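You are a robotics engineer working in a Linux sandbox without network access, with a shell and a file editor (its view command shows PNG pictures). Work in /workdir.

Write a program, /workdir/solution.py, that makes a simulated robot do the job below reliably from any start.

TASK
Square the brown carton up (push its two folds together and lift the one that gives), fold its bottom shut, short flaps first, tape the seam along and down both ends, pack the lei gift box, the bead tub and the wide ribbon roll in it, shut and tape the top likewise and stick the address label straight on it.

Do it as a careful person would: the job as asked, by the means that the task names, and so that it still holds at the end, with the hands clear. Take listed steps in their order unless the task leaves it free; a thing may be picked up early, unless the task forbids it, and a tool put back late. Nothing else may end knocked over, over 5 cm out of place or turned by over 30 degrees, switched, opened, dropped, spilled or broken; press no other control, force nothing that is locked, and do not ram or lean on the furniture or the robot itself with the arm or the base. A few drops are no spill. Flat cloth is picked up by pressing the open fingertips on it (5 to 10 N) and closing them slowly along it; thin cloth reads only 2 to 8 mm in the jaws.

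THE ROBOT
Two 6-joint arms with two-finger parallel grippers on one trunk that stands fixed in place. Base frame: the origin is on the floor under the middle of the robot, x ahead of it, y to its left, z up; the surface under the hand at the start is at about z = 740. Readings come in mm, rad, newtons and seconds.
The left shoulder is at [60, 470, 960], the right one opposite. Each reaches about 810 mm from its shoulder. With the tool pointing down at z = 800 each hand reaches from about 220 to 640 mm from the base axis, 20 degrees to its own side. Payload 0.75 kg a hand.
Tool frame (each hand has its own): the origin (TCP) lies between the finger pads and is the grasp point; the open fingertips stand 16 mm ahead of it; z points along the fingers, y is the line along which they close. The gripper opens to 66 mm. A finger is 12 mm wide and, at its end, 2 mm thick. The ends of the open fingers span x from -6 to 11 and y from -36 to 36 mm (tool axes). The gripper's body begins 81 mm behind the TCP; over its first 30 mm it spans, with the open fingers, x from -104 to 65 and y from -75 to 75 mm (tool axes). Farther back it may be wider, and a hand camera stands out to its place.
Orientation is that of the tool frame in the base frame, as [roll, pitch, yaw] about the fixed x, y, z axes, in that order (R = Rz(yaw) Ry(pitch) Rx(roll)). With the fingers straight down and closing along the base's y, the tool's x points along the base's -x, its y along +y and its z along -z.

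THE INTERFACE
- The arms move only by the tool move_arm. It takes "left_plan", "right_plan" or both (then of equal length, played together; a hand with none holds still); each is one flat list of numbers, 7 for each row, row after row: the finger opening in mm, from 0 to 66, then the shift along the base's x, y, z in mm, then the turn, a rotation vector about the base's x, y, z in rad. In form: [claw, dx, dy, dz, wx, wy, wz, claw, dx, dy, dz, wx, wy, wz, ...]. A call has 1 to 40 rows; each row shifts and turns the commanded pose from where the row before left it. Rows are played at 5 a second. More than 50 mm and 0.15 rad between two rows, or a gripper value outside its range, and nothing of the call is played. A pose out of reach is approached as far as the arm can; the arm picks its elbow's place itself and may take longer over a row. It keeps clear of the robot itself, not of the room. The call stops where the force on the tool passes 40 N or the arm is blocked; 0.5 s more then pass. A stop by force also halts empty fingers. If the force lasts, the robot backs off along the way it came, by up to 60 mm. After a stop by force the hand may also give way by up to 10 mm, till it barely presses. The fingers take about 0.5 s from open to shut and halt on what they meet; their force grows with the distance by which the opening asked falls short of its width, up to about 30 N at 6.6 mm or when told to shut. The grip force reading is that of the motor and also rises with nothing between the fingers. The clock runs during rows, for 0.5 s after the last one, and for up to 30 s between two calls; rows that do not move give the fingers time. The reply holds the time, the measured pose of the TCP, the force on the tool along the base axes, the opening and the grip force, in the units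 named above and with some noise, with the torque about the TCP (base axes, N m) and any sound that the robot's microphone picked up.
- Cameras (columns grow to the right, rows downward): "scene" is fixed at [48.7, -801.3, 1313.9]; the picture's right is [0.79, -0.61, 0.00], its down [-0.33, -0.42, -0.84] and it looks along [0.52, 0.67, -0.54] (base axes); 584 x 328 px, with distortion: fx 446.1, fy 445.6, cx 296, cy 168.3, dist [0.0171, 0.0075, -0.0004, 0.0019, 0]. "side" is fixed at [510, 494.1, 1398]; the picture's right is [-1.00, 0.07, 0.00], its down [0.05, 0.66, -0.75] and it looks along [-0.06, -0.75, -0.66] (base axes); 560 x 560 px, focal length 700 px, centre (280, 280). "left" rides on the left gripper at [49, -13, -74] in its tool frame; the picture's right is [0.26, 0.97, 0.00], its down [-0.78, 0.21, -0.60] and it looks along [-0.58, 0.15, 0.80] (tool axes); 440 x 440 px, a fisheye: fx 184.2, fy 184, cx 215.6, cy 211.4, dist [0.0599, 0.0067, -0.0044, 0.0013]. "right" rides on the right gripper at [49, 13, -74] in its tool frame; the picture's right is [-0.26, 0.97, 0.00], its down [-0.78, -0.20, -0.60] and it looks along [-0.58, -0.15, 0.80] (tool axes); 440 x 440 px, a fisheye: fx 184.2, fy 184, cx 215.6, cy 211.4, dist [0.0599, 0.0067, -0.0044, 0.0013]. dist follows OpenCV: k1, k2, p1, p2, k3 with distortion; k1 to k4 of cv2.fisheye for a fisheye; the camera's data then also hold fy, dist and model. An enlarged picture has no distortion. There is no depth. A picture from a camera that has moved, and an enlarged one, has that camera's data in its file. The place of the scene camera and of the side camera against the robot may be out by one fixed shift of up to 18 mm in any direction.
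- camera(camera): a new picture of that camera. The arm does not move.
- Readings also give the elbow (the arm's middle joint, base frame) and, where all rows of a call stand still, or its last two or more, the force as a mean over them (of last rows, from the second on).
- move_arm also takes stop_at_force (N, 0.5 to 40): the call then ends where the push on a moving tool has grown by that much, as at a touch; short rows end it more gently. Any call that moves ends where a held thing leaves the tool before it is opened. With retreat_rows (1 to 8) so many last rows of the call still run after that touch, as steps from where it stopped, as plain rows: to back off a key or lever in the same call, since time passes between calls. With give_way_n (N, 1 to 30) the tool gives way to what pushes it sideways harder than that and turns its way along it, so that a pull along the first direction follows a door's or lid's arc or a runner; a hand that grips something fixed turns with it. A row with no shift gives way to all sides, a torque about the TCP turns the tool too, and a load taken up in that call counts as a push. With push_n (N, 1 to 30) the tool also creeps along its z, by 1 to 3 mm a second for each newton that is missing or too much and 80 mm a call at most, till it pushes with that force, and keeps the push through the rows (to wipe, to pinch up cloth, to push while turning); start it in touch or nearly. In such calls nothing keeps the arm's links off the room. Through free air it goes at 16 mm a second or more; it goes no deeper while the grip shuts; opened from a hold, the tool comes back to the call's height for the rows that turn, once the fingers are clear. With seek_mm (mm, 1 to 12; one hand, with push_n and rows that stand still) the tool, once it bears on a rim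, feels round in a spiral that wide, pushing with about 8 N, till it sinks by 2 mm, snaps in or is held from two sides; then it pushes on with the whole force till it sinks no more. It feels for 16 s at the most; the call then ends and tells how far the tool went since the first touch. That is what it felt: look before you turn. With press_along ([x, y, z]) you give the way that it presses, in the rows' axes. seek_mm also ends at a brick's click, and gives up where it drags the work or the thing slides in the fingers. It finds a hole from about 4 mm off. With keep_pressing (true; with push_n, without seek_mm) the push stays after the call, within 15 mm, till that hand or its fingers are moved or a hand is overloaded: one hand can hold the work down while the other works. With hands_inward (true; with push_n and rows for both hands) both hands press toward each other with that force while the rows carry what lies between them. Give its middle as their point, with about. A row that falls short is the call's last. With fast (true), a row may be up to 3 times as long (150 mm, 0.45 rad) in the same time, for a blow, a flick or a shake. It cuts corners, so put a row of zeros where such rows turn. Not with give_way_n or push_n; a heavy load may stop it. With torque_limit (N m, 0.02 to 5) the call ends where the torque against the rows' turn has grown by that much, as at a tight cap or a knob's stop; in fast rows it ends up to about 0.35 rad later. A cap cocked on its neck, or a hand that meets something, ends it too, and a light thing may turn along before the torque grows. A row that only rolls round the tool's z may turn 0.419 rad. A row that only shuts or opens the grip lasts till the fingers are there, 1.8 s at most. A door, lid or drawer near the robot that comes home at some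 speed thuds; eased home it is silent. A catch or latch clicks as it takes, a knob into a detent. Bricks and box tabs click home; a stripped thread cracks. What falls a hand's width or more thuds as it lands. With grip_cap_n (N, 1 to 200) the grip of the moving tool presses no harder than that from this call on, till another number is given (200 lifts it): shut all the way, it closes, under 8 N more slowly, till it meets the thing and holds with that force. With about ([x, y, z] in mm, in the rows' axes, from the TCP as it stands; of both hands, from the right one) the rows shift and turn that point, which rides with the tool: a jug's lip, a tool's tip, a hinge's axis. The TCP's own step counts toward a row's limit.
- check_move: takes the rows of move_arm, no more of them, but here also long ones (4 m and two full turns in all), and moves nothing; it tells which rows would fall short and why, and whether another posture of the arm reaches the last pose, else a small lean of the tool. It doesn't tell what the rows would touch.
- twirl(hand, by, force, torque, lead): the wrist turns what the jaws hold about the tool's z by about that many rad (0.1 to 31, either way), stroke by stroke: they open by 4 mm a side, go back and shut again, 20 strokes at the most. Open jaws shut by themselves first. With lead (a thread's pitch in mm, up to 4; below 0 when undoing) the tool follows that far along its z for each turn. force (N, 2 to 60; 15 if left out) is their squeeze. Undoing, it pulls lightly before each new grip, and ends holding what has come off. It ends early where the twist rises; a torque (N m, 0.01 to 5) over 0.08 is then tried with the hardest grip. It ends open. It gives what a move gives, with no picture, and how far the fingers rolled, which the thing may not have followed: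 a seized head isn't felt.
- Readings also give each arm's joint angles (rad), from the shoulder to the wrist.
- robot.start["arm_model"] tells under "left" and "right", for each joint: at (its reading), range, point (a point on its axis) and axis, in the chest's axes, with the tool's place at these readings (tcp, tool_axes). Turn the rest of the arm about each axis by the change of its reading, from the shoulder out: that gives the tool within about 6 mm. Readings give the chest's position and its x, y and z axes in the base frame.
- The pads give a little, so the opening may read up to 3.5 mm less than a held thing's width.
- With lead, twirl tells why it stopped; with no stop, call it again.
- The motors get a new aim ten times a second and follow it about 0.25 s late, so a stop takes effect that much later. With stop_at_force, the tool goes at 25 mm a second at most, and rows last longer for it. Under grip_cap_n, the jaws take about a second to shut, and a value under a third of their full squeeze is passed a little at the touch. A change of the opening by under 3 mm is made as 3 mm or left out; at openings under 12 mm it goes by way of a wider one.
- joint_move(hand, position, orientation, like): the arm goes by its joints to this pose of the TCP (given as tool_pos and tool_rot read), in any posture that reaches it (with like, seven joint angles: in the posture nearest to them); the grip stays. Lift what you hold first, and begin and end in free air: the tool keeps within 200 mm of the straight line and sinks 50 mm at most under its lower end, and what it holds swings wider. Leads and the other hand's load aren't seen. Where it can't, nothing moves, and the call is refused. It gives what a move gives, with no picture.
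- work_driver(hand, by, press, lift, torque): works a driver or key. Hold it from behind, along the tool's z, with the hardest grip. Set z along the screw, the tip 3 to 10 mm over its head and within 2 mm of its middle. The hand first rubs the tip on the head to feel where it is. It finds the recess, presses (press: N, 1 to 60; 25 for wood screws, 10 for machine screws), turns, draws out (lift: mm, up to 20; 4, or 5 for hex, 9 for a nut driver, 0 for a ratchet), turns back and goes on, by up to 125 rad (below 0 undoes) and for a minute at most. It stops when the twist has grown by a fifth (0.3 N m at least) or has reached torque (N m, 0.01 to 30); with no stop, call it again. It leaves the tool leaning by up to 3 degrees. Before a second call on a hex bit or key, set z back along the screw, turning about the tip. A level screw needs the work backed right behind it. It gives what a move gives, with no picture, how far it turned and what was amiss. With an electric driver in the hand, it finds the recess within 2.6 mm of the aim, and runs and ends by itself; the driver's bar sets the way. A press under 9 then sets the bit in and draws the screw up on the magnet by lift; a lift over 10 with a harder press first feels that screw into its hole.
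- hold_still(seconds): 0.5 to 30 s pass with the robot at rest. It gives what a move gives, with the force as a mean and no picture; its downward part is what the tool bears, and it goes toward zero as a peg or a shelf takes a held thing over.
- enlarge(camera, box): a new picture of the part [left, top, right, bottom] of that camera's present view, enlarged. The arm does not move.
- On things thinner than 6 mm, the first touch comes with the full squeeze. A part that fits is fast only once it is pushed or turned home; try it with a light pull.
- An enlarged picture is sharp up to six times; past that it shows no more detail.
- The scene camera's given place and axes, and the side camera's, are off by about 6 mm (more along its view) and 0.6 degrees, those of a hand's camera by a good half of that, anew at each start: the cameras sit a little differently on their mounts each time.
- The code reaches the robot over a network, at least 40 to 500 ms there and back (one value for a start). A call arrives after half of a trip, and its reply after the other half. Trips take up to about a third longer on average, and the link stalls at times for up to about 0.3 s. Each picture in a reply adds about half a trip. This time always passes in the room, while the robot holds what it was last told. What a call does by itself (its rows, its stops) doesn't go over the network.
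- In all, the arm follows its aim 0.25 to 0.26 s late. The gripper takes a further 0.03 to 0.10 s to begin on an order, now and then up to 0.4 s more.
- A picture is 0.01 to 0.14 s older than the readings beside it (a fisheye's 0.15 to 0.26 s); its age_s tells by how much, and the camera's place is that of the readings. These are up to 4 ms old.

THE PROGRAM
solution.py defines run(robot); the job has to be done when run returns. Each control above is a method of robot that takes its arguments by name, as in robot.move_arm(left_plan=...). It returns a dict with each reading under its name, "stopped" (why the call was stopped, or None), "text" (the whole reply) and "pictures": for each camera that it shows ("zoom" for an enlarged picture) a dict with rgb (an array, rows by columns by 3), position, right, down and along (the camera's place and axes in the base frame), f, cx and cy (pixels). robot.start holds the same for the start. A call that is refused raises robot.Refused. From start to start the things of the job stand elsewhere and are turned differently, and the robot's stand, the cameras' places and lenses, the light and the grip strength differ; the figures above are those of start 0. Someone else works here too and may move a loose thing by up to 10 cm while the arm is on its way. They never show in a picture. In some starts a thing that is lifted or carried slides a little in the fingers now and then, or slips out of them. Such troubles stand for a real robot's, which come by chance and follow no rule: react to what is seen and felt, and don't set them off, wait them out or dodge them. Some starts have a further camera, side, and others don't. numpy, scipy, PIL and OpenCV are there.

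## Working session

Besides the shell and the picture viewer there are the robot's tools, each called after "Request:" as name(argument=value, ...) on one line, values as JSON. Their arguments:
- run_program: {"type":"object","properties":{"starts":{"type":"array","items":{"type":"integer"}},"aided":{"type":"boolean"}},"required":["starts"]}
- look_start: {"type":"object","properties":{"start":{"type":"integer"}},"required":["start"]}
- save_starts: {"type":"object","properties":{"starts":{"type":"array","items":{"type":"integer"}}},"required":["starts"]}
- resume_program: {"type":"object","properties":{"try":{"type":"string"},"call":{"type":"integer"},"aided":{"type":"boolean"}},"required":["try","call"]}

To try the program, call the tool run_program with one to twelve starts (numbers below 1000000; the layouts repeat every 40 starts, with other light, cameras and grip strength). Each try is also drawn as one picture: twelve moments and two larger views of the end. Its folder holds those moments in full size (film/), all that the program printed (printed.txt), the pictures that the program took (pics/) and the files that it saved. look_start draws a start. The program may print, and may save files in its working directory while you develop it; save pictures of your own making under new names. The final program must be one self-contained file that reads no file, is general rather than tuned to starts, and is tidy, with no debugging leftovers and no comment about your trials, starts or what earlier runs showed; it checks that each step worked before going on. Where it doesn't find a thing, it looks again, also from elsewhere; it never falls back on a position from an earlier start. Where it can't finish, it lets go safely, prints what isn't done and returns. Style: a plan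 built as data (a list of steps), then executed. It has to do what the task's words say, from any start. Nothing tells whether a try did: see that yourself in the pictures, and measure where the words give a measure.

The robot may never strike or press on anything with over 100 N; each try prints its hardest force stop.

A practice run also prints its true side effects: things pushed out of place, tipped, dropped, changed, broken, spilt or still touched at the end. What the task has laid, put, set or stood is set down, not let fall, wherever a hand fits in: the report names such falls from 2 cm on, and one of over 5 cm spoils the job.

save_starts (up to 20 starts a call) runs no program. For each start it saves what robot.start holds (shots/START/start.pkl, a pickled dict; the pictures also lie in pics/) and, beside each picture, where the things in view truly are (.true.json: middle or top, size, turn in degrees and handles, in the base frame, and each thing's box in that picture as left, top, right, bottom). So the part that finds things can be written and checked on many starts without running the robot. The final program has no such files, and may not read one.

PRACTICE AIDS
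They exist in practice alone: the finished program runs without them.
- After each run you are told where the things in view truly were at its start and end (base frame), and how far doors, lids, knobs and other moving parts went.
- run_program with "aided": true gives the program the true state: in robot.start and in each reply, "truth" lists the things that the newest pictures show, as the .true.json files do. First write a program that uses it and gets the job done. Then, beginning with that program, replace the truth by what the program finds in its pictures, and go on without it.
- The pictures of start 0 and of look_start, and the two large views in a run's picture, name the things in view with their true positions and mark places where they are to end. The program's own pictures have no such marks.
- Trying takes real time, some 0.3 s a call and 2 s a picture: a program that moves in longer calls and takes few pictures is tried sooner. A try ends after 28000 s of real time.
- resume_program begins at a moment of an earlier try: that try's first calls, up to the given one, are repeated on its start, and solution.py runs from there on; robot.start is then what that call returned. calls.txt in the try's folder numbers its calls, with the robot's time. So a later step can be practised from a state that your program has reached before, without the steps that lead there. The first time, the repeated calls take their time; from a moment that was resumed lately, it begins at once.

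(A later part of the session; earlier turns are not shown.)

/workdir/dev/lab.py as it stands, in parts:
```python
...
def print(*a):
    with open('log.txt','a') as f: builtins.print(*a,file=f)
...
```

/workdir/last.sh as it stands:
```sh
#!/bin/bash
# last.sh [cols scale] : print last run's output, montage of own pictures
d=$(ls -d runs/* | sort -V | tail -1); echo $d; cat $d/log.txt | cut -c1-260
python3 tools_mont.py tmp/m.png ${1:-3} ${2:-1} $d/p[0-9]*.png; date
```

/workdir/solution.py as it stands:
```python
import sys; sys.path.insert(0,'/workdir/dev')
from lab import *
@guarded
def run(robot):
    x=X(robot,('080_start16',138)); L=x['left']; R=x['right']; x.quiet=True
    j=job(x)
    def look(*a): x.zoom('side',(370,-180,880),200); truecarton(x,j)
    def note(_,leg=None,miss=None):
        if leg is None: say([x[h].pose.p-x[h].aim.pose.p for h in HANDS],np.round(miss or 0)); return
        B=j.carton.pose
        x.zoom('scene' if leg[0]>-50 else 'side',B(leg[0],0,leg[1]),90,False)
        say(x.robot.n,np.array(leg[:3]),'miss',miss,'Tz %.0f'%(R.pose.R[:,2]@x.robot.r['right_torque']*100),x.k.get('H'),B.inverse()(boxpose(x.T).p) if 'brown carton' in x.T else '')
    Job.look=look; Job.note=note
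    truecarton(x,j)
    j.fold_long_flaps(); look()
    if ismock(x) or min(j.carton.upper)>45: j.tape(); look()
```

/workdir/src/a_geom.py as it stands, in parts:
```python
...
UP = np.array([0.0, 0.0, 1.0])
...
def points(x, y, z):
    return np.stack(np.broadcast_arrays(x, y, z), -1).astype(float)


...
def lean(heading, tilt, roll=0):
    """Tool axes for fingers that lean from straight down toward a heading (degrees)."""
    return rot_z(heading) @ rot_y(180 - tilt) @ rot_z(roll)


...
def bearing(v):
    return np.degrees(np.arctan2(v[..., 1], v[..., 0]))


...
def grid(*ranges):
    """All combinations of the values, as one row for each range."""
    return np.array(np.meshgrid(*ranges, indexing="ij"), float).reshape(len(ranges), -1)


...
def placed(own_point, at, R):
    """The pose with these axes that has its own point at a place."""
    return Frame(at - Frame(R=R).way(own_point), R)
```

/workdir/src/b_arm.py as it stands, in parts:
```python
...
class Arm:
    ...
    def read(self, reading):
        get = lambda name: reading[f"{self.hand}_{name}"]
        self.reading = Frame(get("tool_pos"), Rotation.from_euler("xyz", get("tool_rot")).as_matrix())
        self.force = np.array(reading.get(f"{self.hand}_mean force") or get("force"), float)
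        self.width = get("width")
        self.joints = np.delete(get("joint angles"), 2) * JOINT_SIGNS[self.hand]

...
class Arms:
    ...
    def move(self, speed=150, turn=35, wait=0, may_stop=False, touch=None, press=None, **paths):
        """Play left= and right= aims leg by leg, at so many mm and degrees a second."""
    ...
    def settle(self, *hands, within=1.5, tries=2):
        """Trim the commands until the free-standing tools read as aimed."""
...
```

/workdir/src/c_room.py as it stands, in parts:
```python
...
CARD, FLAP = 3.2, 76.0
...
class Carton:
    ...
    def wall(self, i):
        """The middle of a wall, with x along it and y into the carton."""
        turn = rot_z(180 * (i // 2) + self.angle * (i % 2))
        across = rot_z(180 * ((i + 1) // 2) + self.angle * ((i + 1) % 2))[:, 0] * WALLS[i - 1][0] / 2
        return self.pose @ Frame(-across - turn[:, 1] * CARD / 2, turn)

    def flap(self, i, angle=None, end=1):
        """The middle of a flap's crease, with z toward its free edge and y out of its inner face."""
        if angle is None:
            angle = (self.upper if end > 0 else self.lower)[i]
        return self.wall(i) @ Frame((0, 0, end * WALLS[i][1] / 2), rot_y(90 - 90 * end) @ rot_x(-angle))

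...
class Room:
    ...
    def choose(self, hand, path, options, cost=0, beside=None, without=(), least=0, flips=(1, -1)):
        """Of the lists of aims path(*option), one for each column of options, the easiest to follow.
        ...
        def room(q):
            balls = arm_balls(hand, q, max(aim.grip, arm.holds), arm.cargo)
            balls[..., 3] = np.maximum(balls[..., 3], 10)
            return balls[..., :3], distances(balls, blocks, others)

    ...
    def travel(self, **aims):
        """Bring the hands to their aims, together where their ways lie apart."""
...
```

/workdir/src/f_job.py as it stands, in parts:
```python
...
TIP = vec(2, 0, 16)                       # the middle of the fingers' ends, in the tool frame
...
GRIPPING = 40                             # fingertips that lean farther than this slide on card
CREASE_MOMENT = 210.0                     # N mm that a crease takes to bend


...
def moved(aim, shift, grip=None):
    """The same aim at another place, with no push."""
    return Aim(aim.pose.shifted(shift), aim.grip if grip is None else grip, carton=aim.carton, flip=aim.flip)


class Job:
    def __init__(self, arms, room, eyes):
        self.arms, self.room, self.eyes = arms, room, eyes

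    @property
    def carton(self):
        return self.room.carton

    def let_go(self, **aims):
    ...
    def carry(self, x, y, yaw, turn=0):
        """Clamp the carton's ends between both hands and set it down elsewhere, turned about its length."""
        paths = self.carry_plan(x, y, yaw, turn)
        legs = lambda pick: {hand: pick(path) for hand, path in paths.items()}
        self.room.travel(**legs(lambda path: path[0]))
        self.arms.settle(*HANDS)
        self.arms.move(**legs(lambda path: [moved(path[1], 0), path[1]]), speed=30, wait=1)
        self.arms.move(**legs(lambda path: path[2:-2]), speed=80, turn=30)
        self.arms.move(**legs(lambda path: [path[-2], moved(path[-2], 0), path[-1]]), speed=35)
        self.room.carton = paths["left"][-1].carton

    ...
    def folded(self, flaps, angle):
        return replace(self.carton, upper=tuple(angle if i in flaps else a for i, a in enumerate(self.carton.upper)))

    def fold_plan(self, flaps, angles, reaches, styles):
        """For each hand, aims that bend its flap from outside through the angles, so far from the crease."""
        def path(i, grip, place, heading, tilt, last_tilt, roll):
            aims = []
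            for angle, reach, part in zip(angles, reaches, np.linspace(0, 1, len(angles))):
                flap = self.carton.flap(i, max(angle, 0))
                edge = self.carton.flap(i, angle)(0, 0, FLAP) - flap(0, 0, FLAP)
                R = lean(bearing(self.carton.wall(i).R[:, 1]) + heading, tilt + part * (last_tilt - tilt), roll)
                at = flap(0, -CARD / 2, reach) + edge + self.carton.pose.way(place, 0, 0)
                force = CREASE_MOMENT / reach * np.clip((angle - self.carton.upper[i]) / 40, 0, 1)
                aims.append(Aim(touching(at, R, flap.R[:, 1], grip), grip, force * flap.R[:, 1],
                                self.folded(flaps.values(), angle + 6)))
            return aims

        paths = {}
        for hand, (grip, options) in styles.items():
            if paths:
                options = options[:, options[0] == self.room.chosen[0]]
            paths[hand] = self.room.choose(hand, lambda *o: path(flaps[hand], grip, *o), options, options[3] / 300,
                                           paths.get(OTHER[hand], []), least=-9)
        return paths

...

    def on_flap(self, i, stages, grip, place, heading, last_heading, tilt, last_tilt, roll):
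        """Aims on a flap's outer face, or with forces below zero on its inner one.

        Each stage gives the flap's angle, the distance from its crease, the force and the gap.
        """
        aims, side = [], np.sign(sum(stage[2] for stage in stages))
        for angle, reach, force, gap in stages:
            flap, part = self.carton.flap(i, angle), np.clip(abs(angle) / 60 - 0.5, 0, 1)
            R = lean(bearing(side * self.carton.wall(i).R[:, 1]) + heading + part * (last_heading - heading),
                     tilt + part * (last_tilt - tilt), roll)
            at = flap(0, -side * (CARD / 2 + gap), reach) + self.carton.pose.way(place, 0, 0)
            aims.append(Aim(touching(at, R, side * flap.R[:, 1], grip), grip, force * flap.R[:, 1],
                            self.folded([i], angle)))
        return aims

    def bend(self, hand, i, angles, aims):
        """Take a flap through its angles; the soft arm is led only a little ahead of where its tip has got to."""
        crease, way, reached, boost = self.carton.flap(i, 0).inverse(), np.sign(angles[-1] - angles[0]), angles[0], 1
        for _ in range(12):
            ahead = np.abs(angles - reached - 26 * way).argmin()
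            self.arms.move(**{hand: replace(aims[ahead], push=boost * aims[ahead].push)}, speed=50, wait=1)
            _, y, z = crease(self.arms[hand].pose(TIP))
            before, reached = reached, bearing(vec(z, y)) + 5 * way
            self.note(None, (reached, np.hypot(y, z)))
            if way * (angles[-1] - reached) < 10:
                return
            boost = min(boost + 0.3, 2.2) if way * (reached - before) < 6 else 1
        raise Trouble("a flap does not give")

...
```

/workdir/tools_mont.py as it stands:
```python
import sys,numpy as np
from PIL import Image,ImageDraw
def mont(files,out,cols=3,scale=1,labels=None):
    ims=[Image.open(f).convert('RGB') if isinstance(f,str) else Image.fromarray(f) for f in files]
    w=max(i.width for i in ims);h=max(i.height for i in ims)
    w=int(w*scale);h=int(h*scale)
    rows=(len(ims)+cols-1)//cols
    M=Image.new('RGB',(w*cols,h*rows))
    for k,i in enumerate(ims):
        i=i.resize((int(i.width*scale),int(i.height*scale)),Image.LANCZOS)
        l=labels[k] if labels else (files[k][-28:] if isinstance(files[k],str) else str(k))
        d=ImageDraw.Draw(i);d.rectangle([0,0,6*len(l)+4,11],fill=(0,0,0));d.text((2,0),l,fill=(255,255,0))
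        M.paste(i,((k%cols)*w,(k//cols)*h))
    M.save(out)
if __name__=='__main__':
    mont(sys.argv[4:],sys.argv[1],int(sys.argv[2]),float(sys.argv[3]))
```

Request:
resume_program(try="080_start16", call=138, aided=true)

```text
start 16: the program ran to its end; ended at 418 s after 15 calls; force stops 0; side effects: order carton is still touched; order carton back bottom is still touched; picture: runs/092_start16/film.png
truly, at the start (base frame, mm): brown carton middle [479.0, -87.0, 742.0], turned -92.0 degrees; lei gift box middle [495.0, 193.0, 763.0], turned -97.0 degrees; brown carton inside top [434.0, -86.0, 818.0], turned -92.0 degrees; bead tub middle [427.0, 246.0, 767.0], turned -99.0 degrees; wide ribbon roll middle [414.0, 165.0, 764.0], turned -109.0 degrees; address label middle [626.0, 151.0, 815.0], turned -99.0 degrees; order tray middle [455.0, 199.0, 746.0], turned -99.0 degrees; brown carton front bottom flap middle [390.0, -84.0, 742.0], turned to 0.0 degrees (shut 90.0, open 0.0); brown carton back bottom flap middle [386.0, -234.0, 751.0], turned to 0.0 degrees (shut 90.0, open 0.0); brown carton left bottom flap middle [395.0, -49.0, 748.0], turned to 0.0 degrees (shut 90.0, open 0.0); brown carton right bottom flap middle [388.0, -269.0, 744.0], turned to -0.0 degrees (shut 90.0, open 0.0); brown carton back wall middle [474.0, -237.0, 751.0], turned to 178.0 degrees (shut 90.0, open 0.0); brown carton left wall middle [480.0, -52.0, 748.0], turned to 2.0 degrees (shut 90.0, open 0.0); brown carton right wall middle [473.0, -272.0, 744.0], turned to 2.0 degrees (shut 90.0, open 0.0); label feeder middle [651.0, 146.0, 777.0], turned -99.0 degrees; brown carton left top flap middle [565.0, -54.0, 748.0], turned to 0.0 degrees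 (shut 90.0, open 0.0)
truly, at the end (base frame, mm): brown carton middle [315.0, -244.0, 864.0], turned -55.0 degrees; lei gift box middle [495.0, 193.0, 763.0], turned -97.0 degrees; brown carton inside top [370.0, -206.0, 922.0], turned -55.0 degrees; bead tub middle [427.0, 246.0, 767.0], turned -99.0 degrees; wide ribbon roll middle [414.0, 165.0, 764.0], turned -109.0 degrees; address label middle [626.0, 151.0, 815.0], turned -99.0 degrees; brown carton front bottom flap middle [303.0, -253.0, 952.0], turned to 1.4 degrees (shut 90.0, open 0.0); brown carton back bottom flap middle [428.0, -172.0, 979.0], turned to 1.2 degrees (shut 90.0, open 0.0); brown carton left bottom flap middle [327.0, -149.0, 927.0], turned to 84.3 degrees (shut 90.0, open 0.0); brown carton back wall middle [442.0, -163.0, 892.0], turned to 92.5 degrees (shut 90.0, open 0.0); brown carton left wall middle [314.0, -112.0, 878.0], turned to 87.5 degrees (shut 90.0, open 0.0); brown carton right bottom flap middle [415.0, -268.0, 928.0], turned to 83.5 degrees (shut 90.0, open 0.0); brown carton front top flap middle [329.0, -234.0, 777.0], turned to 2.4 degrees (shut 90.0, open 0.0); brown carton back top flap middle [455.0, -154.0, 804.0], turned to 1.3 degrees (shut 90.0, open 0.0); brown carton left top flap middle [327.0, -103.0, 794.0], turned to -0.0 degrees (shut 90.0, open 0.0); brown carton right wall middle [443.0, -295.0, 878.0], turned to 87.5 degrees (shut 90.0, open 0.0)
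truly, parts that move: brown carton front bottom flap turns from 90 (shut) to 0 (open) degrees: 0 at the start, 0 to 1.9 on the way, 1.4 at the end; brown carton back bottom flap turns from 90 (shut) to 0 (open) degrees: 0 at the start, -1.1 to 13.8 on the way, 1.2 at the end; brown carton left bottom flap turns from 90 (shut) to 0 (open) degrees: 0 at the start, 0 to 84.4 on the way, 84.3 at the end; brown carton right bottom flap turns from 90 (shut) to 0 (open) degrees: -0 at the start, -0 to 84 on the way, 83.5 at the end; brown carton back wall turns from 90 (shut) to 0 (open) degrees: 178 at the start, 91 to 178 on the way, 92.5 at the end; brown carton left wall turns from 90 (shut) to 0 (open) degrees: 2 at the start, 2 to 89 on the way, 87.5 at the end; brown carton right wall turns from 90 (shut) to 0 (open) degrees: 2 at the start, 2 to 89 on the way, 87.5 at the end; brown carton left top flap turns from 90 (shut) to 0 (open) degrees: 0 at the start, 0 to 0 on the way, -0 at the end
```

```bash
cd /workdir; ./last.sh 6 0.42
```

```text
runs/092_start16
  carton [ 375. -201.  866.] -54.0 [0.2, 83.7, -1.1, 84.4]
choose fold_long_flaps right [-45.   0.   0.  30.   0.   0.] 1 [326.2  12.9  34.6   6.7] 0.0s
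choose fold_long_flaps left [-45.  45.  75.  60.  40. 240.] 1 [29.6 21.3 19.2 14.4] 0.2s
[array([6.7, 6.6, 6.2]), array([-0.5,  0.4, -2. ])] [13. 58.]
[array([23.1, 15. ,  4.3]), array([-0.5,  0.3, -2. ])] [11. 50.]
[array([22.1, 16.2,  1.8]), array([-1. ,  0. , -2.3])] [11. 48.]
[array([20.8, 16.7,  0.6]), array([-1.5, -0.3, -2.5])] [12. 46.]
[array([19.7, 17.2, -3.2]), array([-2.1, -0.6, -2.8])] [14. 43.]
TROUBLE a move ended early: stopped in row 2 (left hand): the arm was blocked (hand on something outside); the command
152 TRUTH Bl=84.3 Br=83.5 Tf=2.4 wl=87.5 wr=87.5 carton[315, -245, 864] y-55 t80
ENDED a move ended early: stopped in row 2 (left hand): the arm was blocked (hand on something outside); t
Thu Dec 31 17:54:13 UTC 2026
```

```bash
cd /workdir
python3 - <<'E'
s=open('src/f_job.py').read()
a=s.index("    def fold_plan("); b=s.index("    def on_flap(")
s=s[:a]+s[b:]
a=s.index("    def bend(")
s=s[:a]+'''    def push_short_flaps(self):
        """Both hands push the short flaps in together; their level pads keep the limp tube square."""
        stages = [(0, 52, 0, 20), (0, 52, 0, 0)] + [(a, 52, min(4, a / 8), 0) for a in np.linspace(14, 82, 6)]
        options = grid(0, 0, 0, (92, 86), (80, 72, 64), (0, 180))
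        paths = {hand: self.room.choose(hand, lambda *o: self.on_flap(i, stages, 56, *o), options, options[3] / 300,
                                        beside=[], least=-9) for hand, i in SHORT_FLAP.items()}
        self.room.travel(**each(paths, lambda path: path[0]))
        self.arms.settle(*HANDS)
        self.arms.move(**each(paths, lambda path: path[1:]), speed=45, wait=15)
        self.arms.move(**each(paths, lambda path: [moved(aim, 0) for aim in path[:0:-1]]), speed=80)
        self.room.carton = self.folded((1, 3), 48)

    def crease_short_flaps(self):
        """Each hand straddles an end wall and pinches its flap far enough down that it springs back to level."""
        def path(i, tilt, roll):
            R, aims = lean(bearing(self.carton.wall(i).R[:, 1]), tilt, roll), []
            for angle, grip, force in ((self.carton.upper[i] - 25, 66, 0), (55, 66, 0), (80, 66, 3), (105, 66, 5),
                                       (128, 56, 5), (OVERBENT, 25, 3)):
                at = self.carton.flap(i, angle)(0, -CARD / 2, 43)
                aims.append(Aim(placed(points(TIP[0], np.sign(roll) * grip / 2, TIP[2]), at, R), grip, -force * UP,
                                self.folded([i], angle + 6)))
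            return aims

        options = grid((24, 27, 30), (-90, 90))
        paths = {hand: self.room.choose(hand, lambda *o: path(i, *o), options, beside=[], least=-9)
                 for hand, i in SHORT_FLAP.items()}
        self.room.travel(**each(paths, lambda path: path[0]))
        self.arms.settle(*HANDS)
        self.arms.move(**each(paths, lambda path: path[1:]), speed=35, wait=30)
        self.look()
        self.arms.move(**each(paths, lambda path: [moved(aim, 0) for aim in path[-2::-1]]), speed=50)
        self.room.carton = self.folded((1, 3), 92)

'''+s[a:]
s=s.replace("CREASE_MOMENT = 210.0                     # N mm that a crease takes to bend\n",'OVERBENT = 154                            # a flap keeps about three fifths of the angle it was bent to\nSHORT_FLAP = {"left": 3, "right": 1}\n')
s=s.replace("class Job:",'''def each(paths, pick):
    return {hand: pick(path) for hand, path in paths.items()}


class Job:''')
s=s.replace("        legs = lambda pick: {hand: pick(path) for hand, path in paths.items()}\n","").replace("legs(lambda","each(paths, lambda")
open('src/f_job.py','w').write(s)
E
sed -i "s/('080_start16',138)/('079_start16',103)/; s/    j.fold_long_flaps(); look()/    j.push_short_flaps(); look(); j.crease_short_flaps(); look(); j.fold_long_flaps(); look()/" solution.py
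python3 -c "
import sys; sys.path.insert(0,'src')
from a_geom import *
print(lean(0,25,90)[:,1])"
python3 dev/mock.py 16 | grep -v 'miss\|array' | tail -12
```

```text
[9.06307787e-01 6.12323400e-17 4.22618262e-01]
choose push_short_flaps left [ 0.  0.  0. 92. 72.  0.] -1 [116.1   5.5  28.    5.5] 0.0s
choose push_short_flaps right [ 0.  0.  0. 86. 64.  0.] 1 [84.8 82.   3.2 11.9] 0.0s
choose crease_short_flaps left [ 24. -90.] 1 [18.8 41.4 18.7  5. ] 0.0s
choose crease_short_flaps right [24. 90.] 1 [115.6  55.9  37.5   5. ] 0.0s
choose fold_long_flaps right [-45.   0.   0.  30.   0.   0.] 1 [318.9  13.7  36.2   6.7] 0.0s
choose fold_long_flaps left [-45.  60.  75.  60.  40. 260.] 1 [21.8 19.6 18.   8.2] 0.2s
choose fold_long_flaps right [-40.   0.   0.  70.  60.   0.] 1 [369.5  10.8  14.1  11.1] 0.1s
choose gun_grasp right [0.] 1 [133.6  28.6  11.8  38. ] 0.0s
choose press_top left [-80.   0.   0.  40.   0.] 1 [32.3 23.4 26.6 21.7] 0.1s
choose press_top left [-80.  58. -45.  40. 200.] 1 [13.  47.2 17.1  9.9] 0.7s
mock ok
```

```bash
cd /workdir; ls; ls src dev; cat solution.py
```

```text
dev
last.sh
old
pics
runs
shots
solution.py
src
start0
tmp
tools_mont.py
dev:
__pycache__
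exp.py
g.py
kin.py
lab.py
lay.py
mock.py
sfm.py
sfm2.py
top.py

src:
__pycache__
a_geom.py
b_arm.py
c_room.py
f_job.py
import sys; sys.path.insert(0,'/workdir/dev')
from lab import *
@guarded
def run(robot):
    x=X(robot,('079_start16',103)); L=x['left']; R=x['right']; x.quiet=True
    j=job(x)
    def look(*a): x.zoom('side',(370,-180,880),200); truecarton(x,j)
    def note(_,leg=None,miss=None):
        if leg is None: say([x[h].pose.p-x[h].aim.pose.p for h in HANDS],np.round(miss or 0)); return
        B=j.carton.pose
        x.zoom('scene' if leg[0]>-50 else 'side',B(leg[0],0,leg[1]),90,False)
        say(x.robot.n,np.array(leg[:3]),'miss',miss,'Tz %.0f'%(R.pose.R[:,2]@x.robot.r['right_torque']*100),x.k.get('H'),B.inverse()(boxpose(x.T).p) if 'brown carton' in x.T else '')
    Job.look=look; Job.note=note
    truecarton(x,j)
    j.push_short_flaps(); look(); j.crease_short_flaps(); look(); j.fold_long_flaps(); look()
    if ismock(x) or min(j.carton.upper)>45: j.tape(); look()
```

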